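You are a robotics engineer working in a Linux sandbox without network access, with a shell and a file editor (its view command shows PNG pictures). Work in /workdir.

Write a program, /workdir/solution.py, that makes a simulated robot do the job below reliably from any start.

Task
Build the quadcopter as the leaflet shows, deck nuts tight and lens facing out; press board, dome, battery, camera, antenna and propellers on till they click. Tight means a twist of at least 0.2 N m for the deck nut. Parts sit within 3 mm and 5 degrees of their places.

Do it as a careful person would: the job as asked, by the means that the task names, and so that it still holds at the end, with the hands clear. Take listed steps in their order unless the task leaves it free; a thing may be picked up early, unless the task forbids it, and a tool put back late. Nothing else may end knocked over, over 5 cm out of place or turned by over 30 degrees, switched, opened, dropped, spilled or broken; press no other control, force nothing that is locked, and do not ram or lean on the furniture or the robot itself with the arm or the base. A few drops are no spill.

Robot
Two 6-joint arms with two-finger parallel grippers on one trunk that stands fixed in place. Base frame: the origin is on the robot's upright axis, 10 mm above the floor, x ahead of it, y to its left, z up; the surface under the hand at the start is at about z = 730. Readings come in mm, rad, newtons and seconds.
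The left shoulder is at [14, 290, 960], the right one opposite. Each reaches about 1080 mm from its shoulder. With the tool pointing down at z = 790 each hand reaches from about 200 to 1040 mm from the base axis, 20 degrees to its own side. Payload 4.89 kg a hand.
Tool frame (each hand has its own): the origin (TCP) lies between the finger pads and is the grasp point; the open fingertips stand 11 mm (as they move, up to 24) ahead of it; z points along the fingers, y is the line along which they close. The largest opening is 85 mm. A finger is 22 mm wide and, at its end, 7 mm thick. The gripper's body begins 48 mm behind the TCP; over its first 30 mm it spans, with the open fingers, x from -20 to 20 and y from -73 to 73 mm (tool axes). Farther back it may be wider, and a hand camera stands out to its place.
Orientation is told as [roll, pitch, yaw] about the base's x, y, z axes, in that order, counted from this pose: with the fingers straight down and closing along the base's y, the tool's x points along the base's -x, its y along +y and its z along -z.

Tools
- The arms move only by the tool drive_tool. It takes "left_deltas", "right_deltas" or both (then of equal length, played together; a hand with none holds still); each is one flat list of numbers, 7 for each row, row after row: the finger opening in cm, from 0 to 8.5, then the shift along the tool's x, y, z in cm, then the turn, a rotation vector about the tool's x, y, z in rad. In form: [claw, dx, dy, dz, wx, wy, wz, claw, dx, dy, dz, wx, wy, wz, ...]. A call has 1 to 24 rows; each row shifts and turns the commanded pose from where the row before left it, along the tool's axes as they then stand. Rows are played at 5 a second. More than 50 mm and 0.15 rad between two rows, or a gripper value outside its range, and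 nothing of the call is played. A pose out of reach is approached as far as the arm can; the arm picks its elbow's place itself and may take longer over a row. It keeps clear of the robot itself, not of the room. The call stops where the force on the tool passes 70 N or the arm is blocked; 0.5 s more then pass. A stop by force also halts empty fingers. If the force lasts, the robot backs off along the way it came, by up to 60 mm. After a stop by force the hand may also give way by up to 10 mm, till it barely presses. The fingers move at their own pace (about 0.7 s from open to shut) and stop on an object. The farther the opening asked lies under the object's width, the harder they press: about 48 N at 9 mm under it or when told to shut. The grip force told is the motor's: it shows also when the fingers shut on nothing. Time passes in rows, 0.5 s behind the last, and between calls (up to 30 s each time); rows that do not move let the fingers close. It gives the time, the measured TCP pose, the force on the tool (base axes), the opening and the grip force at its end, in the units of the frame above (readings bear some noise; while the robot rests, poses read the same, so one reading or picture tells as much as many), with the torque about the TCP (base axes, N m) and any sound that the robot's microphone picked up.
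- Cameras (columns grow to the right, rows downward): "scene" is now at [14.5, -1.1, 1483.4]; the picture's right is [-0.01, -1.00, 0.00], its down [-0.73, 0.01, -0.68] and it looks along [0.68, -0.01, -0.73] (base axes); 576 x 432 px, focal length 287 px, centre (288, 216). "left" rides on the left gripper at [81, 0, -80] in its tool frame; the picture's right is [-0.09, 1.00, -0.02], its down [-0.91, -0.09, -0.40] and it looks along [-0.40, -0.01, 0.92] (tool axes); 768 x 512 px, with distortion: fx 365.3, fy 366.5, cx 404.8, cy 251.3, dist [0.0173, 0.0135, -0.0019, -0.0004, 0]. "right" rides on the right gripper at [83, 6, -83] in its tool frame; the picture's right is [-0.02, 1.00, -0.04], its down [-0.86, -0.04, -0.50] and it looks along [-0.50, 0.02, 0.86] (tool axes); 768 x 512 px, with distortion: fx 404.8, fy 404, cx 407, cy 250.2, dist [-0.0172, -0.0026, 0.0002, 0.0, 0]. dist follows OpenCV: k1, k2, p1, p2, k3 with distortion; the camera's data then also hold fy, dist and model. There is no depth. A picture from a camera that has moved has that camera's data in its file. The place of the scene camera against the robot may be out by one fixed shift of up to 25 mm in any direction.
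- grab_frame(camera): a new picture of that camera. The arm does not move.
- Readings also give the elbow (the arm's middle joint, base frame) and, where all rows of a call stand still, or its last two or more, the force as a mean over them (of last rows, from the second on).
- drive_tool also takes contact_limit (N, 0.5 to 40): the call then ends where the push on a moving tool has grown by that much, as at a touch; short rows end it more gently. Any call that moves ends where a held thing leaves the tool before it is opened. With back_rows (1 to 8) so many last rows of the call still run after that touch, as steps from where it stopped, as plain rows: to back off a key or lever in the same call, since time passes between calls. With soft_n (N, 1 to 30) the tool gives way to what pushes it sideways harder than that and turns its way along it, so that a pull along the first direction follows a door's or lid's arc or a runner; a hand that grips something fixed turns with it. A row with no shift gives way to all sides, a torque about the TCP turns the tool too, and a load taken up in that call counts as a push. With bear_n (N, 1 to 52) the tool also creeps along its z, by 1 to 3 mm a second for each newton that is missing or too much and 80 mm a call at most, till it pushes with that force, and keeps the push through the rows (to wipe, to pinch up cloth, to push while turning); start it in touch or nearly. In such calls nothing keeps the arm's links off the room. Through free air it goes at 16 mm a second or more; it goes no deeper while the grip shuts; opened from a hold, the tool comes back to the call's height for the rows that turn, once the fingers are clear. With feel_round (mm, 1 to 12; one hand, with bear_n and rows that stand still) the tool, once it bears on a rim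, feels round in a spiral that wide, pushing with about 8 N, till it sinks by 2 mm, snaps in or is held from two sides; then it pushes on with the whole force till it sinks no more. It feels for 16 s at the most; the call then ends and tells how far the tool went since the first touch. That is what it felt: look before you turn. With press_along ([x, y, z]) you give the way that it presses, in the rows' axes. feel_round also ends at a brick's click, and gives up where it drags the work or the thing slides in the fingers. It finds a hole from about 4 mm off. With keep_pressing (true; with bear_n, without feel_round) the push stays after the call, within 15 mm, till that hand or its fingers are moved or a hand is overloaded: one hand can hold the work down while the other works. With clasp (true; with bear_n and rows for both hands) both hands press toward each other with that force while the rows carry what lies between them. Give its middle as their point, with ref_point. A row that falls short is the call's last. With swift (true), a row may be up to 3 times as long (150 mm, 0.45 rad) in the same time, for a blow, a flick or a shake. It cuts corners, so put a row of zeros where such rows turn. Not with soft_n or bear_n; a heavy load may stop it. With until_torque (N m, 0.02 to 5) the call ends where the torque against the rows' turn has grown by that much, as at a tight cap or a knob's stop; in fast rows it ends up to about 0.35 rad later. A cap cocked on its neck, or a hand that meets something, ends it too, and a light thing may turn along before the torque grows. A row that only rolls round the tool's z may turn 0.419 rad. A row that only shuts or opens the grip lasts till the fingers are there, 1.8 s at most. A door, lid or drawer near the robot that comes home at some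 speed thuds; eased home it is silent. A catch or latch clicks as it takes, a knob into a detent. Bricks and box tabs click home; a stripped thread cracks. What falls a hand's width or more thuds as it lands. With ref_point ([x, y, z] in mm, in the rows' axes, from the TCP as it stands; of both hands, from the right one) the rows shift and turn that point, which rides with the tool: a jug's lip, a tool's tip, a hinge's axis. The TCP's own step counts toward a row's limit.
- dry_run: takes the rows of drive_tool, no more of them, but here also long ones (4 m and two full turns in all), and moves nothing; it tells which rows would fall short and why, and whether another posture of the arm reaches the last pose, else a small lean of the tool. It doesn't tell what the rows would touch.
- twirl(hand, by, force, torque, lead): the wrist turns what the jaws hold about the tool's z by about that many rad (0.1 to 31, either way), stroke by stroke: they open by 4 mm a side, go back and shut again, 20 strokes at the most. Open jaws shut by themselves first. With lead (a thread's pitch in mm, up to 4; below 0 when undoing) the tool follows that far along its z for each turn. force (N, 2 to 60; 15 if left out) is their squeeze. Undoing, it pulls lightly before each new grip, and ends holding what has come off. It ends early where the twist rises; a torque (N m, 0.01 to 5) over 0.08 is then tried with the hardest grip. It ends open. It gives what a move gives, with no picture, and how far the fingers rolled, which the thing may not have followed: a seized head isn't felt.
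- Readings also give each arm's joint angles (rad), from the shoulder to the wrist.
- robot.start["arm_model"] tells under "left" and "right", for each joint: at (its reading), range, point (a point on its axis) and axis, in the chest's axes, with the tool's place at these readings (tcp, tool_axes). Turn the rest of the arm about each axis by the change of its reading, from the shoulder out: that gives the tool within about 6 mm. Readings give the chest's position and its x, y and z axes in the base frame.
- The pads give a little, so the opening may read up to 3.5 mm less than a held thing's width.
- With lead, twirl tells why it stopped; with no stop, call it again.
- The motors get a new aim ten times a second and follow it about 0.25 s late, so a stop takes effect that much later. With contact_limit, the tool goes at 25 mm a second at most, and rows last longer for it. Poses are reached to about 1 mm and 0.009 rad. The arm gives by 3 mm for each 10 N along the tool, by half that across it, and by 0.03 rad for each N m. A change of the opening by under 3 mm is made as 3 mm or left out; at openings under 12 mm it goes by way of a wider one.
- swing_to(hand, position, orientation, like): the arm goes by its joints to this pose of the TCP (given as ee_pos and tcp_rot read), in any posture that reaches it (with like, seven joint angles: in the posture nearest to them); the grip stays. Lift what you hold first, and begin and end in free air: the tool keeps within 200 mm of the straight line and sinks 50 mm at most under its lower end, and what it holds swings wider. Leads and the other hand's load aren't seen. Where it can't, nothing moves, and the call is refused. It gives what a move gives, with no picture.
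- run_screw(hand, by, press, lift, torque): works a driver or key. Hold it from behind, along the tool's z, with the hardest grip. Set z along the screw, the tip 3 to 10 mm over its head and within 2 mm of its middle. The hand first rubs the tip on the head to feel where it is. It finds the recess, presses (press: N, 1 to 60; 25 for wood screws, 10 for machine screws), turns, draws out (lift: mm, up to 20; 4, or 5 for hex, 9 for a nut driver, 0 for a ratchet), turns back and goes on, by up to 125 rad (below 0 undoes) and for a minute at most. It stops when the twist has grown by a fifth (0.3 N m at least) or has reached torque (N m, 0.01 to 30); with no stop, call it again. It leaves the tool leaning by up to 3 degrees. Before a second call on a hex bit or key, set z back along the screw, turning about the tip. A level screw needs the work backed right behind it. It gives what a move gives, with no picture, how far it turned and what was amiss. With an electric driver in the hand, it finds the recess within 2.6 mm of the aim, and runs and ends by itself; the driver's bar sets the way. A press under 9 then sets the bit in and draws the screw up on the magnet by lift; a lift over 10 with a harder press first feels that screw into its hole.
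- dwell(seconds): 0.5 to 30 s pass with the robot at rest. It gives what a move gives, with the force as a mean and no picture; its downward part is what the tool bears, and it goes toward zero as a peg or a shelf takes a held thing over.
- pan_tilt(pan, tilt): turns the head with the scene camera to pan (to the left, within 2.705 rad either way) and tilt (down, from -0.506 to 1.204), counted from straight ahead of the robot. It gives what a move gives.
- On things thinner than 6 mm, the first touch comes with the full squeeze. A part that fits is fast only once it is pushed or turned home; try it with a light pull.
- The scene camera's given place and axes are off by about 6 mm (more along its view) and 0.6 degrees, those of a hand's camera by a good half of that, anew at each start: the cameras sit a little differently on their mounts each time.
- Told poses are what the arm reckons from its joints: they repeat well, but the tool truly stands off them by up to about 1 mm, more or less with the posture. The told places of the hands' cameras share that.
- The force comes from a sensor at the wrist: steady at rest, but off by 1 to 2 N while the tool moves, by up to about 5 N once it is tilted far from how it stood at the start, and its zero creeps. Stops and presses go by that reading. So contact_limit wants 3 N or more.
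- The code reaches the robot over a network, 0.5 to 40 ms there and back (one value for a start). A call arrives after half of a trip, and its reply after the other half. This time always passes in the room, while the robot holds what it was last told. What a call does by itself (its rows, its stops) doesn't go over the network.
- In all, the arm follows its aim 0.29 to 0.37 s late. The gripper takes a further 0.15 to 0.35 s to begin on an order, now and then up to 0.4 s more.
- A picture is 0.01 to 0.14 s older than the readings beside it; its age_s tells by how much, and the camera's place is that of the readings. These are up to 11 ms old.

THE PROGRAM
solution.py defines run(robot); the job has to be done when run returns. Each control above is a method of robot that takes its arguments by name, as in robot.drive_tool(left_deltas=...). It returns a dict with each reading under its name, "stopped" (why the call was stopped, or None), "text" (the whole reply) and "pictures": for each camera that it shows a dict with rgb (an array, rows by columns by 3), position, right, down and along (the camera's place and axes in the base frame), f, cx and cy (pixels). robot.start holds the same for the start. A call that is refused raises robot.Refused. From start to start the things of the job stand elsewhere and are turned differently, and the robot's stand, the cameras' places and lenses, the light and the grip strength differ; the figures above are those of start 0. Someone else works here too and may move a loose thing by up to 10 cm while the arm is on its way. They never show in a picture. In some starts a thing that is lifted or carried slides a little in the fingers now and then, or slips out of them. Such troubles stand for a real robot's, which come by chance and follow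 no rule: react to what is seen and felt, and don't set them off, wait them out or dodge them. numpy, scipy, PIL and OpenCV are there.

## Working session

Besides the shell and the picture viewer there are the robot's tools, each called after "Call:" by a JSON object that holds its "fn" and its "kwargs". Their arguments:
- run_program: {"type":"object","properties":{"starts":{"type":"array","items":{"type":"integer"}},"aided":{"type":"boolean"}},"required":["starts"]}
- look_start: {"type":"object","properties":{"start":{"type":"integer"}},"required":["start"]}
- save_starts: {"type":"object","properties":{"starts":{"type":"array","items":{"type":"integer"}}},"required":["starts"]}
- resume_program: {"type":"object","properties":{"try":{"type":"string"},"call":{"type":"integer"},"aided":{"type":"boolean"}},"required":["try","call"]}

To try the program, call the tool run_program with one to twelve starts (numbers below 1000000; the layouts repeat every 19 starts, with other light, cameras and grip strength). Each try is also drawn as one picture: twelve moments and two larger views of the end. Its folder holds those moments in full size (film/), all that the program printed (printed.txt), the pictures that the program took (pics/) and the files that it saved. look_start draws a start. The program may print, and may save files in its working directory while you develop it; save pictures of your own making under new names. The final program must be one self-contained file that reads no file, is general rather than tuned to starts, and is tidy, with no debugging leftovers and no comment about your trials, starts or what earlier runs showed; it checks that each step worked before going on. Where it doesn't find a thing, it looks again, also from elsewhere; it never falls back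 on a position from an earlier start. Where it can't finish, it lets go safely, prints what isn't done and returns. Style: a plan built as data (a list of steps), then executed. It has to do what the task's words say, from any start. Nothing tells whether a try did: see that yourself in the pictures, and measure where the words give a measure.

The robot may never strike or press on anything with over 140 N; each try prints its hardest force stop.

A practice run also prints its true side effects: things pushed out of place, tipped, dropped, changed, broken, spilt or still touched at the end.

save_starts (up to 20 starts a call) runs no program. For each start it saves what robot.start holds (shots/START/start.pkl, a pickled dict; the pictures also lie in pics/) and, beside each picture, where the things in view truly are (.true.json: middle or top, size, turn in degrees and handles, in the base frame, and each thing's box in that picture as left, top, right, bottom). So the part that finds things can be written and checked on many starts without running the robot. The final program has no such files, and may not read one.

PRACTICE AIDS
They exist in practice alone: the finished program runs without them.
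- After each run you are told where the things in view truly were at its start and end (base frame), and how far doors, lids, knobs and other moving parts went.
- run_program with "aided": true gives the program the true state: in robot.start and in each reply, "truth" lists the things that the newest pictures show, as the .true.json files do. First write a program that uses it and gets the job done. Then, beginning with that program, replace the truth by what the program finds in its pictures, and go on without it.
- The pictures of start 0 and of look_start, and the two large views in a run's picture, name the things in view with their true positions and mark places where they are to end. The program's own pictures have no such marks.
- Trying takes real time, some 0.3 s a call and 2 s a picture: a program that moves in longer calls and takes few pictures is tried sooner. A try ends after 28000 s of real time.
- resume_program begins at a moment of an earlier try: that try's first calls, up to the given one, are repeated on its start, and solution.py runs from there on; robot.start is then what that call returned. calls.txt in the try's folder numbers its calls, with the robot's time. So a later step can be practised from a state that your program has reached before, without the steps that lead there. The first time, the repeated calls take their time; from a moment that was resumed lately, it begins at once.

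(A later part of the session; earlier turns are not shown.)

Call:
{"fn": "run_program", "kwargs": {"starts": [158,161,162,163,166,167]}}

```text
start 158: the program ran to its end; ended at 1555 s after 922 calls; force stops 0; side effects: none; picture: runs/057_start158/film.png
truly, at the start (base frame, mm): quadcopter frame middle [578.0, 62.0, 753.0], turned 85.0 degrees; red motor arm middle [423.0, 164.0, 754.0], turned -60.0 degrees; yellow motor arm middle [496.0, 324.0, 759.0], turned 5.0 degrees; red motor arm middle [615.0, 521.0, 754.0], turned -60.0 degrees; yellow motor arm middle [384.0, 326.0, 754.0], turned 75.0 degrees; deck plate middle [759.0, 220.0, 744.0], turned -83.0 degrees; deck nut middle [817.0, -103.0, 744.0], turned 145.0 degrees; deck nut middle [503.0, -220.0, 744.0], turned -109.0 degrees; flight board middle [740.0, 336.0, 742.0], turned -66.0 degrees; clear dome middle [601.0, -288.0, 753.0], turned -86.0 degrees; flight battery middle [729.0, 52.0, 747.0], turned -94.0 degrees; flight camera middle [718.0, -26.0, 748.0], turned -117.0 degrees; stub antenna middle [486.0, 480.0, 744.0], turned 106.0 degrees; red propeller middle [615.0, -156.0, 745.0], turned -52.0 degrees; yellow propeller middle [582.0, -56.0, 745.0], turned 115.0 degrees; red propeller middle [518.0, -168.0, 745.0], turned 12.0 degrees
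truly, at the end (base frame, mm): quadcopter frame middle [605.0, 42.0, 753.0], turned -10.0 degrees; red motor arm middle [658.0, 70.0, 759.0], turned 36.0 degrees; yellow motor arm middle [565.0, 86.0, 759.0], turned 126.0 degrees; red motor arm middle [550.0, -7.0, 759.0], turned -144.0 degrees; yellow motor arm middle [642.0, -22.0, 759.0], turned -54.0 degrees; deck plate middle [604.0, 31.0, 765.0], turned 171.0 degrees; deck nut middle [598.0, -5.0, 769.0], turned 178.0 degrees; flight board middle [604.0, 31.0, 772.0], turned -9.0 degrees; clear dome middle [604.0, 31.0, 779.0], turned -126.0 degrees; flight battery middle [615.0, 97.0, 761.0], turned 171.0 degrees; flight camera middle [592.0, -37.0, 761.0], turned -10.0 degrees; red propeller middle [689.0, 93.0, 781.0], turned 36.0 degrees; yellow propeller middle [665.0, -53.0, 781.0], turned 125.0 degrees; red propeller middle [519.0, -30.0, 781.0], turned -144.0 degrees; yellow propeller middle [542.0, 116.0, 781.0], turned 126.0 degrees; arm rest bar middle [519.0, 291.0, 744.0], turned -58.0 degrees
Setback: the board is not where it was

start 161: the program ran to its end; ended at 1551 s after 904 calls; force stops 0; side effects: none; picture: runs/057_start161/film.png
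truly, at the start (base frame, mm): quadcopter frame middle [640.0, 156.0, 750.0], turned -86.0 degrees; red motor arm middle [460.0, 233.0, 751.0], turned -66.0 degrees; yellow motor arm middle [553.0, 381.0, 757.0], turned 20.0 degrees; red motor arm middle [650.0, 287.0, 751.0], turned -179.0 degrees; yellow motor arm middle [577.0, 566.0, 751.0], turned -58.0 degrees; deck plate middle [735.0, 420.0, 742.0], turned 179.0 degrees; deck nut middle [572.0, 428.0, 741.0], turned -8.0 degrees; deck nut middle [795.0, -220.0, 741.0], turned 69.0 degrees; flight board middle [798.0, 191.0, 740.0], turned -33.0 degrees; clear dome middle [789.0, -89.0, 751.0], turned 144.0 degrees; flight battery middle [527.0, -93.0, 745.0], turned 26.0 degrees; flight camera middle [590.0, -120.0, 745.0], turned 66.0 degrees; stub antenna middle [623.0, 246.0, 741.0], turned -19.0 degrees; red propeller middle [750.0, -9.0, 743.0], turned -60.0 degrees; yellow propeller middle [711.0, -260.0, 743.0], turned -37.0 degrees; red propeller middle [484.0, 105.0, 743.0], turned 29.0 degrees
truly, at the end (base frame, mm): quadcopter frame middle [640.0, 92.0, 750.0], turned -25.0 degrees; red motor arm middle [699.0, 105.0, 757.0], turned 21.0 degrees; yellow motor arm middle [612.0, 145.0, 757.0], turned 110.0 degrees; red motor arm middle [573.0, 59.0, 757.0], turned -160.0 degrees; yellow motor arm middle [659.0, 19.0, 757.0], turned -69.0 degrees; deck plate middle [636.0, 81.0, 763.0], turned 155.0 degrees; deck nut middle [651.0, 116.0, 767.0], turned 25.0 degrees; flight board middle [636.0, 81.0, 770.0], turned -25.0 degrees; clear dome middle [636.0, 81.0, 777.0], turned -150.0 degrees; flight battery middle [663.0, 142.0, 758.0], turned 155.0 degrees; flight camera middle [606.0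, 19.0, 759.0], turned -26.0 degrees; stub antenna middle [674.0, 165.0, 765.0], turned -84.0 degrees; red propeller middle [735.0, 119.0, 779.0], turned 21.0 degrees; yellow propeller middle [599.0, 181.0, 779.0], turned 110.0 degrees; red propeller middle [537.0, 45.0, 779.0], turned -160.0 degrees; yellow propeller middle [673.0, -17.0, 779.0], turned 111.0 degrees
Setback: the yellow propeller is not where it was

start 162: the program ran to its end; ended at 1593 s after 975 calls; force stops 0; side effects: none; picture: runs/057_start162/film.png
truly, at the start (base frame, mm): quadcopter frame middle [570.0, -70.0, 759.0], turned 129.0 degrees; red motor arm middle [568.0, 316.0, 760.0], turned -14.0 degrees; yellow motor arm middle [785.0, 102.0, 760.0], turned 34.0 degrees; red motor arm middle [430.0, 46.0, 760.0], turned 60.0 degrees; yellow motor arm middle [417.0, -78.0, 760.0], turned 39.0 degrees; deck plate middle [668.0, 189.0, 750.0], turned 173.0 degrees; deck nut middle [854.0, 169.0, 750.0], turned -104.0 degrees; deck nut middle [533.0, 57.0, 750.0], turned -98.0 degrees; flight board middle [526.0, -255.0, 749.0], turned -68.0 degrees; clear dome middle [656.0, -339.0, 760.0], turned -18.0 degrees; flight battery middle [641.0, -221.0, 753.0], turned 69.0 degrees; flight camera middle [573.0, -297.0, 754.0], turned 128.0 degrees; stub antenna middle [373.0, -378.0, 750.0], turned 3.0 degrees; red propeller middle [436.0, -299.0, 751.0], turned 99.0 degrees; yellow propeller middle [509.0, -174.0, 751.0], turned 127.0 degrees; red propeller middle [442.0, -480.0, 751.0], turned -170.0 degrees
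truly, at the end (base frame, mm): quadcopter frame middle [584.0, -110.0, 759.0], turned 143.0 degrees; red motor arm middle [657.0, -92.0, 766.0], turned 8.0 degrees; yellow motor arm middle [580.0, -34.0, 766.0], turned 99.0 degrees; red motor arm middle [523.0, -111.0, 766.0], turned -172.0 degrees; yellow motor arm middle [600.0, -169.0, 766.0], turned -82.0 degrees; deck plate middle [590.0, -101.0, 772.0], turned -37.0 degrees; deck nut middle [568.0, -132.0, 776.0], turned -104.0 degrees; deck nut middle [613.0, -71.0, 776.0], turned 82.0 degrees; clear dome middle [590.0, -101.0, 786.0], turned 4.0 degrees; flight battery middle [550.0, -156.0, 767.0], turned -37.0 degrees; flight camera middle [633.0, -45.0, 768.0], turned 144.0 degrees; stub antenna middle [535.0, -176.0, 773.0], turned -36.0 degrees; red propeller middle [696.0, -87.0, 788.0], turned -172.0 degrees; yellow propeller middle [605.0, -207.0, 788.0], turned 97.0 degrees; red propeller middle [485.0, -116.0, 788.0], turned 8.0 degrees; yellow propeller middle [574.0, 4.0, 788.0], turned 99.0 degrees

start 163: the program ran to its end; ended at 1630 s after 949 calls; force stops 0; side effects: none; picture: runs/057_start163/film.png
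truly, at the start (base frame, mm): quadcopter frame middle [776.0, -96.0, 747.0], turned -11.0 degrees; red motor arm middle [644.0, 186.0, 748.0], turned 161.0 degrees; yellow motor arm middle [818.0, 265.0, 748.0], turned 43.0 degrees; red motor arm middle [700.0, 304.0, 748.0], turned 70.0 degrees; yellow motor arm middle [632.0, -108.0, 748.0], turned 99.0 degrees; deck plate middle [789.0, -243.0, 739.0], turned 85.0 degrees; deck nut middle [546.0, -65.0, 738.0], turned 171.0 degrees; flight board middle [553.0, -197.0, 737.0], turned 77.0 degrees; clear dome middle [629.0, -227.0, 748.0], turned -70.0 degrees; flight battery middle [823.0, 166.0, 741.0], turned 81.0 degrees; flight camera middle [654.0, -540.0, 742.0], turned -91.0 degrees; stub antenna middle [605.0, -478.0, 738.0], turned 13.0 degrees; red propeller middle [474.0, -66.0, 739.0], turned 54.0 degrees; yellow propeller middle [644.0, -382.0, 739.0], turned -39.0 degrees; red propeller middle [560.0, -318.0, 739.0], turned 72.0 degrees; yellow propeller middle [468.0, -191.0, 739.0], turned 89.0 degrees
truly, at the end (base frame, mm): quadcopter frame middle [627.0, -86.0, 747.0], turned -10.0 degrees; red motor arm middle [680.0, -58.0, 754.0], turned 35.0 degrees; yellow motor arm middle [663.0, -152.0, 754.0], turned -56.0 degrees; red motor arm middle [569.0, -136.0, 754.0], turned -145.0 degrees; yellow motor arm middle [586.0, -41.0, 754.0], turned 125.0 degrees; deck plate middle [625.0, -96.0, 760.0], turned 170.0 degrees; deck nut middle [618.0, -134.0, 764.0], turned -51.0 degrees; deck nut middle [631.0, -60.0, 764.0], turned 85.0 degrees; clear dome middle [625.0, -96.0, 774.0], turned -47.0 degrees; flight battery middle [636.0, -31.0, 755.0], turned 170.0 degrees; flight camera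 middle [613.0, -166.0, 756.0], turned -9.0 degrees; stub antenna middle [641.0, -6.0, 761.0], turned -70.0 degrees; red propeller middle [538.0, -158.0, 776.0], turned -145.0 degrees; yellow propeller middle [564.0, -10.0, 776.0], turned 125.0 degrees; red propeller middle [712.0, -36.0, 776.0], turned -145.0 degrees; yellow propeller middle [685.0, -184.0, 776.0], turned 124.0 degrees
Setback: the red arm has slipped out of the fingers
Setback: the yellow arm does not seem to sit on its seat

start 166: the program ran to its end; ended at 1553 s after 915 calls; force stops 1, the hardest at 70 N; side effects: none; picture: runs/057_start166/film.png
truly, at the start (base frame, mm): quadcopter frame middle [639.0, 107.0, 760.0], turned -92.0 degrees; red motor arm middle [718.0, 549.0, 761.0], turned -71.0 degrees; yellow motor arm middle [616.0, 297.0, 761.0], turned 4.0 degrees; red motor arm middle [698.0, 426.0, 761.0], turned 15.0 degrees; yellow motor arm middle [678.0, 226.0, 761.0], turned -40.0 degrees; deck plate middle [482.0, 260.0, 759.0], turned 138.0 degrees; deck nut middle [835.0, 199.0, 751.0], turned 52.0 degrees; deck nut middle [768.0, 22.0, 751.0], turned 101.0 degrees; flight board middle [788.0, 90.0, 749.0], turned -41.0 degrees; clear dome middle [600.0, -97.0, 761.0], turned 133.0 degrees; flight battery middle [847.0, 15.0, 754.0], turned -94.0 degrees; flight camera middle [810.0, -105.0, 755.0], turned 108.0 degrees; stub antenna middle [721.0, -141.0, 751.0], turned -1.0 degrees; red propeller middle [748.0, -288.0, 752.0], turned 26.0 degrees; yellow propeller middle [524.0, 74.0, 752.0], turned 135.0 degrees; red propeller middle [826.0, -206.0, 752.0], turned 35.0 degrees
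truly, at the end (base frame, mm): quadcopter frame middle [631.0, 62.0, 760.0], turned 4.0 degrees; red motor arm middle [587.0, -1.0, 767.0], turned -130.0 degrees; yellow motor arm middle [683.0, 6.0, 767.0], turned -41.0 degrees; red motor arm middle [677.0, 103.0, 767.0], turned 49.0 degrees; yellow motor arm middle [579.0, 97.0, 767.0], turned 139.0 degrees; deck plate middle [632.0, 51.0, 773.0], turned 4.0 degrees; deck nut middle [629.0, 90.0, 777.0], turned 156.0 degrees; deck nut middle [634.0, 13.0, 777.0], turned -45.0 degrees; clear dome middle [632.0, 51.0, 787.0], turned 92.0 degrees; flight battery middle [627.0, 119.0, 768.0], turned 4.0 degrees; flight camera middle [636.0, -21.0, 769.0], turned 3.0 degrees; stub antenna middle [625.0, 145.0, 775.0], turned 4.0 degrees; red propeller middle [561.0, -32.0, 790.0], turned -131.0 degrees; yellow propeller middle [550.0, 122.0, 790.0], turned -41.0 degrees; red propeller middle [703.0, 133.0, 790.0], turned 50.0 degrees; yellow propeller middle [713.0, -21.0, 790.0], turned 139.0 degrees
Setback: the deck plate has slipped out of the fingers
Setback: the board is not where it was

start 167: the program ran to its end; ended at 7460 s after 3352 calls; force stops 0; side effects: qc prop2 on the floor; picture: runs/057_start167/film.png
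truly, at the start (base frame, mm): quadcopter frame middle [651.0, -75.0, 753.0], turned 96.0 degrees; red motor arm middle [609.0, 71.0, 754.0], turned 40.0 degrees; yellow motor arm middle [477.0, 4.0, 754.0], turned 138.0 degrees; red motor arm middle [748.0, 1.0, 754.0], turned -37.0 degrees; yellow motor arm middle [502.0, 170.0, 754.0], turned -95.0 degrees; deck plate middle [796.0, 140.0, 755.0], turned -178.0 degrees; deck nut middle [587.0, -415.0, 744.0], turned 5.0 degrees; flight board middle [757.0, 326.0, 742.0], turned 162.0 degrees; clear dome middle [558.0, -157.0, 754.0], turned 50.0 degrees; flight battery middle [466.0, -321.0, 747.0], turned 14.0 degrees; flight camera middle [592.0, -274.0, 748.0], turned -179.0 degrees; stub antenna middle [473.0, -159.0, 744.0], turned -15.0 degrees; red propeller middle [689.0, -500.0, 745.0], turned -79.0 degrees; yellow propeller middle [695.0, -198.0, 745.0], turned 167.0 degrees; red propeller middle [747.0, -311.0, 745.0], turned -122.0 degrees; yellow propeller middle [472.0, -108.0, 745.0], turned 174.0 degrees
truly, at the end (base frame, mm): quadcopter frame middle [655.0, -33.0, 753.0], turned 153.0 degrees; red motor arm middle [594.0, -45.0, 760.0], turned -162.0 degrees; yellow motor arm middle [638.0, 43.0, 760.0], turned 109.0 degrees; red motor arm middle [726.0, -1.0, 760.0], turned 19.0 degrees; yellow motor arm middle [682.0, -89.0, 760.0], turned -71.0 degrees; deck plate middle [660.0, -22.0, 766.0], turned 153.0 degrees; deck nut middle [642.0, -58.0, 770.0], turned 95.0 degrees; deck nut middle [678.0, 12.0, 770.0], turned 125.0 degrees; clear dome middle [660.0, -22.0, 780.0], turned 98.0 degrees; flight battery middle [629.0, -84.0, 761.0], turned -27.0 degrees; flight camera middle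 [693.0, 41.0, 762.0], turned 152.0 degrees; stub antenna middle [617.0, -107.0, 768.0], turned -29.0 degrees; red propeller middle [556.0, -57.0, 783.0], turned 19.0 degrees; yellow propeller middle [625.0, 81.0, 783.0], turned -71.0 degrees; red propeller middle [382.0, 409.0, 5.0], turned 168.0 degrees; yellow propeller middle [695.0, -127.0, 783.0], turned 109.0 degrees
Setback: the red propeller does not seem to sit on its seat
Setback: the red propeller does not seem to sit on its seat
Setback: the red propeller is not well between the fingers
Setback: the red propeller does not seem to sit on its seat
Setback: no red propeller is to be seen
Setback: no red propeller is to be seen
Setback: no red propeller is to be seen
Setback: no red propeller is to be seen
Setback: no red propeller is to be seen
Setback: no red propeller is to be seen
Setback: no red propeller is to be seen
Setback: no red propeller is to be seen
Setback: no red propeller is to be seen
Setback: no red propeller is to be seen
Not done: press the red propeller on
```

```bash
cd /workdir && ls runs/057_start167/pics | grep -c png; ls runs/057_start167/film; awk '$4!="drive_tool" && $4!="grab_frame"' runs/057_start167/calls.txt | awk '{print $4}' | sort | uniq -c; cat src/h_build.py | sed -n '/def press_on/,$p' | grep -v '#DBG'; cat dev/see.py | head -40
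```

```text
1299
00_0s.png
01_119s.png
02_382s.png
03_732s.png
04_1239s.png
05_1695s.png
06_2640s.png
07_3628s.png
08_4485s.png
09_5267s.png
10_6489s.png
11_7460s.png
     42 dwell
    def press_on(self, seat):
        """Put a part on its seat and press it till it clicks: between the fingers, or else with their tips."""
        fresh = seat not in self.fitted and not seat.tips
        self.lay(seat, fresh)
        crown = self.table.shapes[seat.kind].corners[:, 2].max() / self.table.scale
        for listed in (seat.kind.grips, [(0, crown, 0, angle) for angle in ALL_ROUND])[fresh:]:
            if seat in self.fast:
                return
            if seat.tips:
                self.steady(seat)
            way = self.approach(seat, self.grips(listed))
            way.hand.heard = ""
            if way.hand.feel(shift(z=2 if way.width else -2) @ self.frame.pose @ self.fitted[seat] @ way.grip,
                             20) > seat.play + 2:
                raise Setback(f"the fingers met something on their way to the {seat.kind.name}")
            way.hand.clamp(way.width, 30 * (seat.kind is DOME))
            way.hand.push_home(FORCES)
            self.stand_clear()
            self.inspect(way.hand, seat)
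        if seat not in self.fast:
            print(f"The {seat.kind.name} sits on its seat and was pressed with full force, but no click was heard.")

    # The deck nuts

    def reach_nut(self, seat):
        """Hold the frame with one hand and bring the other over a nut. Gives the way that this one takes."""
        self.steady(seat)
        return self.approach(seat, self.grips([(0, 7.5, 20, angle) for angle in ALL_ROUND]))

    def regrip(self, way, seat, wrist):
        """Take a new grip on a nut, with the wrist at an angle. Gives the twist that was read with open fingers."""
        hand = way.hand
        if hand.opening < way.width:
            hand.ease()
            hand.grip(way.width + MARGIN)
            hand.rise(6)
        hand.roll(wrist)
        hand.feel(shift(*(self.sight(hand.look(), seat) @ way.grip)[:3, 3]) @ turn(z=heading(hand.aim @ DOWN)) @ DOWN)
        zero = hand.twist
        if hand.clamp(way.width) > 3:
            raise Setback("the deck nut is not between the fingers")
        return zero

    def run_down(self, seat):
        """Put a nut on its stud, run it down stroke by stroke till it meets the plate, and slacken it a little."""
        self.lay(seat)
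        way = self.reach_nut(seat)
        for _ in range(14):
            self.regrip(way, seat, -STROKE)
            way.hand.bear(8, 3)
            if way.hand.roll(STROKE, 0.3, bear_n=8, until_torque=0.12):
                break
        else:
            raise Setback("the deck nut does not run down its thread")
        if way.hand.wrist < SLACK - STROKE:
            self.regrip(way, seat, SLACK - STROKE)
        way.hand.roll(way.hand.wrist - SLACK)
        self.record(seat, self.place_of(seat))
        self.fast |= set(self.fitted)
        self.stand_clear()
        self.inspect(way.hand, seat)

    def straighten(self, _):
        """The arms have play on their pegs: where a motor stands aside, shut the fingers on it where it is to be."""
        motor = MOTOR_RADIUS - HOLES_RADIUS
        for allowed in (1.0, 1.3, 1.6, 2.0):
            self.measure(None)
            arms = [seat for seat, pose in self.fitted.items() if seat.kind in ARMS
                    and abs(apply(inverse(self.place_of(seat)) @ self.frame.pose @ pose, [motor, 0, 0])[1]) > allowed]
            if not arms:
                return
            for seat in arms:
                way = self.approach(seat, self.grips([(motor, 15, 30, 0)]))
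                if way.hand.feel(self.place_of(seat) @ way.grip) > 3:
                    raise Setback("the fingers met something on their way to a motor")
                way.hand.grip(0)
                way.hand.grip(way.width + MARGIN)
                way.hand.rise(30)
                self.record(seat, self.place_of(seat))

    def tighten(self, seat):
        """Turn a nut on, at last in small steps, till its twist is well over what is asked."""
        way, twists = self.reach_nut(seat), [0.0, 0.0]
        for _ in range(8):
            zero = self.regrip(way, seat, -STROKE)
            way.hand.roll(STROKE, 0.12, until_torque=0.15)
            while way.hand.wrist < STROKE - 0.1 and np.mean(twists[-2:]) < 1.8 * TIGHT:
                way.hand.roll(way.hand.wrist + 0.1, rest=1)
                twists = sorted([*twists, way.hand.twist - zero])
            if np.mean(twists[-2:]) > 1.35 * TIGHT:
                self.stand_clear()
                return self.inspect(way.hand, seat)
        raise Setback("the deck nut does not get tight")
"""see.py run n [n...] [z=zoom] [raw] [c=x,y]"""
exec(open('/workdir/dev/load.py').read())
A=sys.argv[2:];k=float(([a[2:] for a in A if a.startswith('z=')]+[1])[0]);c=eval(([a[2:] for a in A if a.startswith('c=')]+['407,290'])[0]);ims=[]
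for n in [int(a) for a in A if a.isdigit()]:
    v,b=at(sys.argv[1],n);im=cv2.resize(bgr(v),None,fx=k,fy=k,interpolation=cv2.INTER_CUBIC) if 'raw' in A else shown(v,b,k)
    if k>1: x,y=int(c[0]*k),int(c[1]*k);im=im[max(0,y-256):y+256,max(0,x-256):x+256]
    ims.append(im)
save('m1',mont(ims,min(len(ims),3 if k>1 else 2)))
```

```bash
cd /workdir && wc -l src/*; grep -v '#DBG' src/g_handle.py
```

```text
   190 src/a_geom.py
   152 src/b_parts.py
   207 src/c_view.py
    74 src/d_table.py
   309 src/e_find.py
   175 src/e_hunt.py
   264 src/f_hand.py
   515 src/g_handle.py
   486 src/h_build.py
    71 src/i_plan.py
  2443 total


# ----------------------------------------------------------------------------
# Looking about, and moving parts about the table
# ----------------------------------------------------------------------------

TABLE_Z = 735.0  # only a first guess
CARRY = 72.0  # the hand and its load travel this high above the table
STATIONS = ((480, 500), (690, 420), (690, 150), (680, -120), (480, -60),
            (480, 220))  # survey places, y to the hand's own side
SURVEY_Z = 1030.0
ASPECTS = ((-1.5, 0), (-0.7, -0.4), (0, 0.25), (0.7, -0.4), (1.5, 0))  # the hand's yaw and pitch for close pictures
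SIGHT = np.array([-np.sin(0.28), 0.0, np.cos(0.28)])  # where a hand's camera sees best, in the tool's axes
LEANS = np.radians([0, 20, -20, 38, -38, 50, -50, 62, -62, 74, -74])  # of the tool from the vertical
MARGIN = 9.0  # the fingers open this much wider than the part


@dataclass
class Way:
    """How a hand takes a part, where it puts it, and which parts are in its way."""
    cost: float
    hand: Hand
    part: Part
    grip: np.ndarray
    width: float
    goal: np.ndarray
    blockers: list


NO_WAY = Way(np.inf, *[None] * 6)


class Handler:
    """Both hands, and what they know of the table."""

    def __init__(self, robot):
        self.hands = [Hand(robot, "right", -1), Hand(robot, "left", 1)]
        self.table = Table(TABLE_Z, 1.0)
        self.active = self.hands[0]
        self.loose = [kind for kind in LOOSE for _ in range(kind.count)]
        self.site = np.zeros_like(self.table.mat)  # the cells to keep clear for building
        self.snags = []  # tool poses at which a grasp has failed
        self.tried = []  # grips that have been tried to right a part

    @property
    def frame(self):
        """The frame with all that is fitted to it, as one part."""
        return next((part for part in self.table.parts if part.kind is FRAME), None)

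    @property
    def missing(self):
        """The kinds of the loose parts whose places are not known."""
        return list((Counter(self.loose) - Counter(part.kind for part in self.table.parts)).elements())

    # Moving

    def travel(self, hand, pose, opening=None):
        """Go to a tool pose by a route over everything on the table, with the other hand out of the way."""
        for other in self.hands:
            idle = other is not hand and not other.steadying
            if idle and pose is not hand.parking and apart(other.pose, other.parking)[0] > 20:
                self.travel(other, other.parking)
        self.active, points = hand, self.bulk(hand)
        height = max(self.over(hand, tool)[2, 3] for tool in [hand.aim, *hand.route(pose, 0, 0)])

        def room(poses):
            return min(self.table.room(apply(tool, points[::5])).min() for tool in poses)

        wanted = min(10.0, room([shift(z=max(0.0, height - end[2, 3])) @ end for end in (hand.aim, pose)]) - 1)
        for lift, bow in ((0, 0), (0, 60), (0, 140), (WALL_HEIGHT - CARRY + 20, 0)):
            route = hand.route(pose, height + lift, bow)
            if room([pose] * (len(route) < 2) + [tool for tool in route if tool[2, 3] > height - 1]
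                    or [pose]) >= wanted:
                break
        stopped = hand.drive(route, opening, rest=1)
        if not stopped and 2 < apart(hand.pose, pose)[0] < 20:
            stopped = hand.line(pose, rest=1)
        if stopped or apart(hand.pose, pose)[0] > 5:
            hand.feel(shift(*60 * unit(hand.home - hand.pose[:3, 3])) @ hand.pose)
            raise Setback(f"the {hand.side} hand did not get where it was sent ({stopped or 'it fell short'})")

    def bulk(self, hand):
        """Points on a hand and its load, in the tool's axes."""
        load = [apply(hand.held.pose, hand.held.shape.corners)] if hand.held else []
        return np.vstack([hand.outline(hand.width), oblong(11, 12, fingertip(0)), *load])

    def over(self, hand, pose):
        """The tool pose at travelling height above a pose."""
        return shift(z=self.table.z + CARRY - apply(pose, self.bulk(hand))[:, 2].min()) @ pose

    def viewpoint(self, hand, target, yaw, pitch):
        """A free tool pose within reach from which the hand's camera sees a point from close by, or None."""
        pose = turn(z=yaw) @ DOWN @ turn(y=pitch)
        pose[:3, 3] = target - pose[:3, :3] @ (hand.mount[:3, 3] + 220 * SIGHT)
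        pose[2, 3] = max(pose[2, 3], self.over(hand, pose)[2, 3] + 10)
        for _ in range(14):
            if hand.chain.solve(pose) is None:
                pose = shift(*15 * unit(hand.home[:2] - pose[:2, 3]), 10) @ pose
            elif self.table.room(apply(pose, hand.outline(WIDE))).min() < 20:
                pose = shift(-12, 0, 10) @ pose
            else:
                return pose
        return None

    # Looking

    def look_from(self, hand, poses):
        views = []
        for pose in poses:
            if pose is not None:
                self.travel(hand, pose, WIDE)
                views.append(hand.look())
        return views

    def look_over(self, hand):
        """Pictures of the hand's half of the table."""
        return self.look_from(hand, [shift(x, hand.sign * y, SURVEY_Z) @ DOWN for x, y in STATIONS])

    def look_round(self, hand, point):
        """Close pictures of a point from several sides."""
        return self.look_from(hand, [self.viewpoint(hand, point, yaw, pitch) for yaw, pitch in ASPECTS])

    def get_bearings(self):
        """Find the frame, and by it the cameras' true places, the kit's size and the table's height; then the rest."""
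        surveys = [self.look_over(hand) for hand in self.hands]
        views = sum(surveys, [])
        rough = spot_frame(views, TABLE_Z)
        if rough is None:
            raise Setback("the frame is not to be seen")
        self.table.outline([Sheet(view, TABLE_Z) for view in views])
        fits = []
        for hand, survey in zip(self.hands[::-1], surveys[::-1]):
            close = self.look_round(hand, apply(rough, (-11, 0, 14)))
            hand.correction, pose, scale, score = calibrate(in_sight(close + survey, sized_frame(1.0), rough), rough)
            if score < 0.25:
                raise Setback("the pictures of the frame do not agree")
            fits.append((pose[2, 3], scale))
            for view in survey:
                view.pose = view.told @ hand.correction
        self.table = Table(*np.mean(fits, axis=0))
        self.table.parts = [Part(FRAME, self.table.shapes[FRAME], levelled(pose, self.table.z))]
        sheets = [Sheet(view, self.table.z) for view in views]
        self.table.outline(sheets)
        self.table.spot(self.loose, sheets)
        self.table.outline(sheets)
        self.table.chart(sheets)

    def review(self, views):
        """Bring the known parts' poses up to date with new pictures, and forget those parts that are gone."""
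        for part in list(self.table.parts):
            near = in_sight(views, part.shape, part.pose, 0.6)[:3]
            if len(near) < 2 or self.table.follow(part, near):
                continue
            if part.kind is not FRAME:
                self.table.parts.remove(part)
            else:
                self.refind(part, near)

    def refind(self, frame, views):
        """Find the frame after it has moved. With its arms on, it looks much the same after each quarter turn."""
        self.table.parts.remove(frame)
        fit = Part(FRAME, frame.shape, frame.pose, score=0.0)
        for span, swing in ((30, 0.6), (130, np.pi)):
            pose = align(views, frame.shape, frame.pose, span, 1.5 + span / 50, swing) if fit.score < SURE else fit.pose
            poses = [align(views, frame.shape, pose @ turn(z=k * np.pi / 2), 5, 1, 0.06) for k in range(4)]
            fit = max(fit, *(self.table.settle(replace(frame, pose=pose), views) for pose in poses),
                      key=lambda part: part.score)
        if fit.score < FAIR and (found := Hunt(self.table, views, frame.middle).find(FRAME, frame.shape)):
            fit = self.table.settle(found, views)
        self.table.parts.append(fit if fit.score > FAIR else frame)

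    def examine(self, place):
        """Look closely at what lies about a place, and hunt there for the missing parts. Gives the doubtful finds."""
        hand = max(self.hands, key=lambda hand: hand.sign * place[1] + 120 * (hand is self.active))
        views, doubtful = self.look_round(hand, np.r_[place[:2], self.table.z + 20]), []
        self.review(views)
        for kind in self.missing if views else ():
            hunt = Hunt(self.table, views, place, self.snags)
            found = hunt.find(kind, self.table.shapes[kind])
            if not found or found.score < CLEAR:
                upright = self.table.identify(kind, place[:2], hunt.sheets)
                found = upright if upright.score > SURE else found
            if found:
                found = replace(self.table.settle(found, views), score=found.score)
                (self.table.parts if found.score > CLEAR else doubtful).append(found)
        return doubtful

    def survey(self, sought=None, doubtful=()):
        """Look the whole table over again; then, while parts are missing, look closely wherever one of them may be.
        If a kind is sought and not clearly found, the best doubtful find has to do."""
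        views = [view for hand in self.hands for view in self.look_over(hand)]
        self.review(views)
        sheets = [Sheet(view, self.table.z) for view in views]
        self.table.chart(sheets)
        for place in self.table.leads(self.missing, sheets)[:5] + [self.frame.middle]:
            if self.missing:
                doubtful = [*doubtful, *self.examine(place)]
        if found := best((part.score, part) for part in doubtful if part.kind is sought and sought in self.missing):
            self.table.parts.append(found[1])
        self.table.chart(sheets)

    def parts_of(self, kind):
        if not any(part.kind is kind for part in self.table.parts):
            self.survey(kind)
        parts = [part for part in self.table.parts if part.kind is kind]
        if not parts:
            raise Setback(f"no {kind.name} is to be seen")
        return parts

    # Choosing a hand and a grip

    def grips(self, listed):
        """Tool poses in a part's axes, each with its width."""
        scale = self.table.scale
        return [(shift(x * scale, 0, z * scale + fingertip(width * scale)) @ turn(z=np.radians(angle + flip)) @ DOWN,
                 width * scale) for x, z, width, angle in listed for flip in (0, 180)]

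    def pinches(self, part):
        """Like grips, but from all sides, for a part that lies anyhow."""
        level = np.arctan2(part.pose[2, 0], -part.pose[2, 1])
        for x, z, width, axis in part.kind.pinches:
            point, width = apply(part.pose, self.table.scale * np.array([x, 0, z])), self.table.scale * width
            axes = [turn(z=level + np.radians(angle))[:3, 0] for angle in ALL_ROUND] if axis is ROUND else [axis]
            lines = [part.pose[:3, :3] @ axis for axis in axes]
            shut, opened = gripper(round(width)), gripper(round(width + MARGIN))
            for line, sign, lean, depth in itertools.product([line for line in lines if abs(line[2]) < 0.75], SIGNS,
                                                             LEANS, (2.5, 7)):
                square, along = shift(*point), unit(line * line[2] - UP)
                square[:3, :3] = np.column_stack([np.cross(sign * line, along), sign * line, along])
                for aside in (5 * np.sin(2 * lean), 5, -5):
                    tool = square @ turn(y=lean) @ shift(aside, 0, depth - fingertip(width))
                    lowest = apply(tool, np.vstack([shut.corners, opened.corners]))[:, 2].min()
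                    tool = shift(z=max(0.0, self.table.z + 1 - lowest)) @ tool
                    across, _, ahead = apply(inverse(tool), point)
                    points = apply(inverse(tool) @ part.pose, part.shape.points)
                    gap = min(part.distance(apply(tool, opened.points)).min(), opened.distance(points).min(),
                              shut.distance(points).min() + 1.5)
                    if abs(across) < 10 and ahead < fingertip(width) - 0.5 and gap > 0.3:
                        yield inverse(part.pose) @ tool, width
                        break

    def strain(self, hand, pose, opening, part):
        """How awkward it is to come at a part with the tool at a pose, and which other parts the hand would touch."""
        joints, points = hand.chain.solve(pose), apply(pose, hand.outline(opening))
        if joints is None or any(hand.chain.solve(near) is None
                                 for near in (shift(z=CARRY + 20) @ pose, pose @ shift(z=-CARRY))):
            return np.inf, []
        wrist = np.vstack([joint + lathe([(45, -55), (60, 0)], sides=8)
                           for joint in hand.chain.forward(joints)[1][3:5]])
        room = self.table.room(np.vstack([points, wrist])).min()
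        cost, blockers = 0.02 * joints[-1] ** 2 + 2 * max(0.0, 1 - room / 12) ** 2, []
        points = np.vstack([points - back * pose[:3, 2] for back in (0, CARRY / 2, CARRY)])
        points = points[points[:, 2] < self.table.z + CARRY]
        leeway = np.interp(norm(points - pose[:3, 3]), (30, 100), (0, 9))
        if wrist[:, 2].min() < self.table.z + CARRY or (points[:, 2] - leeway < self.table.z + 0.2).any():
            return np.inf, []
        for other in self.table.around(pose[:3, 3], part, reach=100 + 150 * tilt(pose @ DOWN)):
            gap, beside = ((other.distance(points + lift * UP) - leeway).min(initial=99) for lift in (0, 4))
            cost += min(2, max(0, 1 - beside / 5)) ** 2 - 0.5 * min(0, gap)
            if gap < (0.3 if other.kind is FRAME else 1.5):
                blockers.append(other)
        return cost + 10 * len(blockers) + 100 * (self.frame in blockers), blockers

    def grasps(self, part, grips):
        """The ways to take a part, as yet with no goal."""
        for hand, (grip, width) in itertools.product(self.hands, grips):
            cost, blockers = self.strain(hand, part.pose @ grip, width + MARGIN, part)
            cost += 0.3 * (hand is not self.active)
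            cost += 3 * repeats(part.pose @ grip, self.snags) + 0.7 * repeats(grip, self.tried)
            if cost < np.inf:
                yield Way(cost, hand, part, grip, width, None, blockers)

    def onward(self, way, goal, extra=0.0):
        """The way with a goal."""
        cost, blockers = self.strain(way.hand, goal @ way.grip, way.width + MARGIN, way.part)
        return replace(way, cost=way.cost + cost + extra, goal=goal, blockers=way.blockers + blockers)

    def free_spots(self, part, place):
        """Places off the site where there is room to put a part down, from the handiest one on."""
        taken = (self.site | ~self.table.mat | (self.table.clutter < 8) | (self.table.wall < 50)).astype(np.uint8)
        for other in self.table.parts:
            if other is not part or not part.rests:
                paint(taken, apply(other.pose, other.shape.corners))
        lack = np.maximum(0, part.shape.radius + 28 - distances(taken > 0))
        cost = norm(GRID - place[:2]) + 0.7 * norm(GRID - [580, np.clip(place[1], -300, 300)])
        cost += 15 * lack + 1e4 * (lack > 18)
        for _ in range(8):
            spot = GRID.reshape(-1, 2)[cost.argmin()]
            if cost.min() < 1e4:
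                yield spot
            cost[norm(GRID - spot) < 60] = np.inf

    def upturned(self, way, lean):
        """The way with, as its goal, the pose on the table that is as upright as a tool with that lean can make it."""
        rest = way.part.kind.rests[0]
        spin = swivel((rest @ way.grip)[:3, 2], -UP)
        left = max(0.0, norm(spin) - lean)
        resting = rest @ shift(*-way.part.shape.middle)
        goal = turn(*unit(spin) * left) @ resting
        tool, bottom = goal @ way.grip, apply(goal, way.part.shape.corners)[:, 2].min()
        fingers = np.vstack([gripper(round(way.width + margin)).corners for margin in (0, MARGIN)])
        drop = max(0.0, bottom + 0.5 - apply(tool, fingers)[:, 2].min())
        fall = apply(resting, way.part.shape.corners)[:, 2].min() - bottom
        cost = 1.5 * (left > 0) + 4 * left + 0.3 * drop + 0.1 * fall
        cost += abs(tool[2, 1]) + 2 + tool[2, 2] + (way.part.pose @ way.grip)[2, 2]
        return replace(way, cost=way.cost + cost, goal=shift(z=self.table.z + drop - bottom) @ goal)

    def way_up(self, part, grips, spots, found=NO_WAY):
        """The best way to put a part on one of some spots, as upright as may be, if it beats a found one."""
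        drafts = [self.upturned(way, lean) for way in self.grasps(part, grips) for lean in LEANS[3::2]]
        for way in sorted({(way.hand, way.goal.tobytes(), way.grip.tobytes()): way for way in drafts}.values(),
                          key=lambda way: way.cost)[:80]:
            for (rank, spot), angle in itertools.product(enumerate(spots), np.arange(8) * np.pi / 4):
                goal = shift(*spot) @ turn(z=angle) @ way.goal
                extra = 0.3 * rank + 0.5 * (np.abs(goal - part.pose)[:3, :3].max() < 0.5)
                if way.cost + extra < found.cost - 0.05:
                    found = cheapest([found, self.onward(way, goal, extra)]) or found
        return found

    def way_aside(self, part):
        """The best way to a free spot, or None. It brings the part upright, or else turns it to make that easier."""
        spots = list(self.free_spots(part, part.middle))
        plain = self.way_up(part, self.grips(part.kind.grips * (tilt(part.pose) < 0.6)), spots)
        if plain.cost < 1.5:
            return plain
        pinches = list(self.pinches(part))
        ways = [self.way_up(part, pinches, spots, replace(plain, cost=plain.cost - 1))]
        lift = cheapest(replace(way, cost=way.cost + tilt(part.pose @ way.grip @ DOWN) + 2)
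                        for way in self.grasps(part, pinches))
        if lift and spots and not part.upright and ways[0].cost > lift.cost + 1:
            lying = self.table.rested(part.kind, shift(*-part.middle) @ part.pose)
            for goal in (shift(*spots[0]) @ turn(z=angle) @ lying for angle in np.arange(5) * 0.4 * np.pi):
                ways.append(self.onward(lift, goal, self.way_up(replace(part, pose=goal), pinches, spots[:2]).cost))
        return cheapest(ways)

    # Taking and putting down

    def pick(self, way):
        """Take a part, and see how it sits in the hand."""
        hand, part = way.hand, way.part
        tool, views = part.pose @ way.grip, []

        def snag(reason):
            self.snags.append(part.pose @ way.grip)
            self.table.parts.remove(part)
            hand.lost = part
            return Setback(reason)

        try:
            self.travel(hand, tool @ shift(z=-np.clip((self.over(hand, tool) - tool)[2, 3], 45, CARRY)),
                        way.width + MARGIN)
        except Setback as setback:
            raise snag(setback) from None
        for standoff in (min(36, fingertip(way.width) + 6 - apply(inverse(way.grip), part.shape.corners)[:, 2].min()),
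                         0):
            views.append(hand.look())
            if not self.table.follow(part, views, least=FAIR if part.rests
                                     else FAINT) or not self.table.shows(views[-1], part):
                raise snag(f"the {part.kind.name} is not where it was")
            if hand.feel(part.pose @ way.grip @ shift(z=-standoff)) > 2.2:
                raise snag(f"the fingers met something on their way to the {part.kind.name}")
        if hand.clamp(way.width, (30 if part.upright else 8) * (part.kind is DOME)) > (3 if part.upright else 5.5):
            raise snag(f"the {part.kind.name} is not well between the fingers")
        view = hand.look()
        self.table.follow(part, [view], 2, least=FAINT)
        self.table.parts.remove(part)
        hand.held, hand.held_width = replace(part, pose=inverse(view.tool) @ part.pose), hand.width
        out = self.way_out(hand)
        if out.any():
            hand.feel(shift(*out) @ hand.aim)
        hand.rise(20)

    def way_out(self, hand):
        """The shortest level shift after which the held part can be lifted without catching on another."""
        load = apply(hand.held.pose, hand.held.shape.points[::3])
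        points = apply(hand.pose, np.vstack([load, hand.outline(hand.width)]))
        points, others = points[points[:, 2] < self.table.z + CARRY], self.table.around(hand.pose[:3, 3])

        def catches(out):
            path = [*np.linspace(0, out, 5)[1:], *(out + height * UP for height in range(4, 40, 4))]
            return sum((other.distance(points + step) < -1).sum() for step in path for other in others)

        if catches(np.zeros(3)) < 4:
            return np.zeros(3)
        return min(lathe([(0, 0), (8, 1), (16, 1), (28, 1), (45, 1)], sides=12)[11:],
                   key=lambda out: catches(out) + 0.2 * norm(out))

    def regard(self, hand):
        """See how the part sits in the hand now. Gives the view, with that part as a blocker."""
        view, part = hand.look(), hand.held
        pose, pads = view.tool @ part.pose, view.tool @ turn(x=np.pi / 2)
        found = refine([view], part.shape, pose, (1, 0.001, 1, 1e-5, 1e-5, 1e-5), axes=pads)
        score = edge_score([view], part.shape, found) / part.kind.crisp
        if score < CLEAR or apart(pose, found)[0] > 0.5:
            fits = [(score, found)]
            for axes, span, twist in ((pads, 8, 0.01), (view.tool, 1.5, 0.2)):
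                slid = align([view], part.shape, pose, span, 0.8, 0.25, axes=axes)
                slid = refine([view], part.shape, slid, (1, 2, 0.3, 0.002, twist, 0.1), axes=pads, prior=pose)
                doubt = 0.05 + 0.03 * apart(found, slid)[0]
                fits.append((edge_score([view], part.shape, slid) / part.kind.crisp - doubt, slid))
            score, found = best(fits)
        if score < FAINT:
            raise Setback(f"the {part.kind.name} has shifted in the fingers")
        part.pose = inverse(view.tool) @ found
        view.blockers.append((part.shape, found, 1.0))
        return view

    def let_go(self, hand):
        """Open the fingers and draw them back; give the part as it should then lie."""
        part = hand.part_with()
        hand.grip(hand.held_width + MARGIN)
        hand.back_off(40)
        return part

    def release(self, hand):
        """Let a part go on the table, and see how it comes to lie."""
        part = self.let_go(hand)
        steady = part.kind is FRAME or (part.pose @ inverse(part.kind.rests[0]))[2, 2] > 0.97
        if steady:
            self.table.parts.append(part)
        if not steady or not self.table.follow(part, [hand.look()]):
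            self.examine(part.middle)

    def swing_up(self, hand):
        """Lead a lightly held part that stands askew on the table round its foot, till it will fall upright."""
        pose = hand.pose @ hand.held.pose
        foot, pads = min(apply(pose, hand.held.shape.corners), key=lambda corner: corner[2]), apply(pose, 10 * UP)
        arc = [apply(turn(*share * swivel(pose[:3, 2], UP)), pads - foot) + foot - pads
               for share in np.linspace(0, 0.7, 14)]
        hand.drive([shift(*step - 2 * UP) @ hand.aim for step in arc], rest=1)
        hand.ease()

    def move(self, way, depth=0):
        """Carry out a way, or else clear the first part that is in it."""
        for blocker in way.blockers:
            if blocker.kind is not FRAME and depth < 3:
                return self.set_aside(blocker, depth + 1)
        hand = way.hand
        self.pick(way)
        self.travel(hand, self.over(hand, way.goal @ way.grip))
        self.regard(hand)
        tool = way.goal @ inverse(hand.held.pose)
        if hand.feel(shift(z=5) @ tool) > 2 or hand.feel(shift(z=-4) @ tool, 8) > 8:
            raise Setback(f"something is in the way of the {way.part.kind.name}")
        if way.part.kind is DOME and tilt(way.goal) > 0.6:
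            self.swing_up(hand)
        if tilt(way.goal) > 0.2:
            self.tried.append(way.grip)
        self.release(hand)
        if self.missing and not way.part.rests and way.part.kind is PLATE:
            self.examine(way.part.middle)

    def set_aside(self, part, depth=0):
        way = self.way_aside(part)
        if way is None:
            raise Setback(f"there is no way to move the {part.kind.name}")
        self.move(way, depth)

    def stand_clear(self):
        """Get the hands off the work and empty."""
        for hand in sorted(self.hands, key=lambda hand: hand.steadying):
            hand.take(hand.robot.dwell(seconds=0.5))
            hand.resync()
            hand.steadying = False
            if norm(hand.force) > 5:
                hand.ease()
            if not hand.held and hand.opening < hand.width - 2:
                hand.grip(hand.width + MARGIN)
            hand.rise(max(0.0, (self.over(hand, hand.aim) - hand.aim)[2, 3]))
        for hand in self.hands:
            if hand.held:
                self.unload(hand)

    def unload(self, hand):
        """Carry what the hand holds, however it hangs, to a free spot; lower it till it touches, and let go."""
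        middle, size = apply(hand.pose, hand.held.middle), hand.held.shape.radius
        hand.rise(size)
        for spot in self.free_spots(hand.held, middle):
            pose = self.over(hand, shift(*spot - middle[:2]) @ hand.pose)
            if self.strain(hand, shift(z=5 - CARRY) @ pose, hand.width + MARGIN, None)[0] < 5:
                self.travel(hand, shift(z=size) @ pose)
                break
        hand.feel(shift(z=-CARRY - 10) @ self.over(hand, hand.aim), 15)
        self.release(hand)

    def recover(self):
        """After a setback: get the hands clear, and find out how things lie now."""
        lost, self.active.lost = self.active.lost, None
        place = lost.middle if lost else self.active.pose[:3, 3]
        if lost and lost.kind is FRAME:
            self.table.parts.append(replace(lost, pose=levelled(lost.pose, self.table.z)))
        self.stand_clear()
        if self.frame:
            doubtful = self.examine(place)
            if not lost or lost.kind in self.missing:
                self.survey(lost and lost.kind, doubtful)


def repeats(pose, earlier):
    return sum(distance < 8 and angle < 0.4 for distance, angle in (apart(other, pose) for other in earlier))


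def cheapest(ways):
    return min((way for way in ways if way.cost < np.inf), key=lambda way: way.cost, default=None)
```

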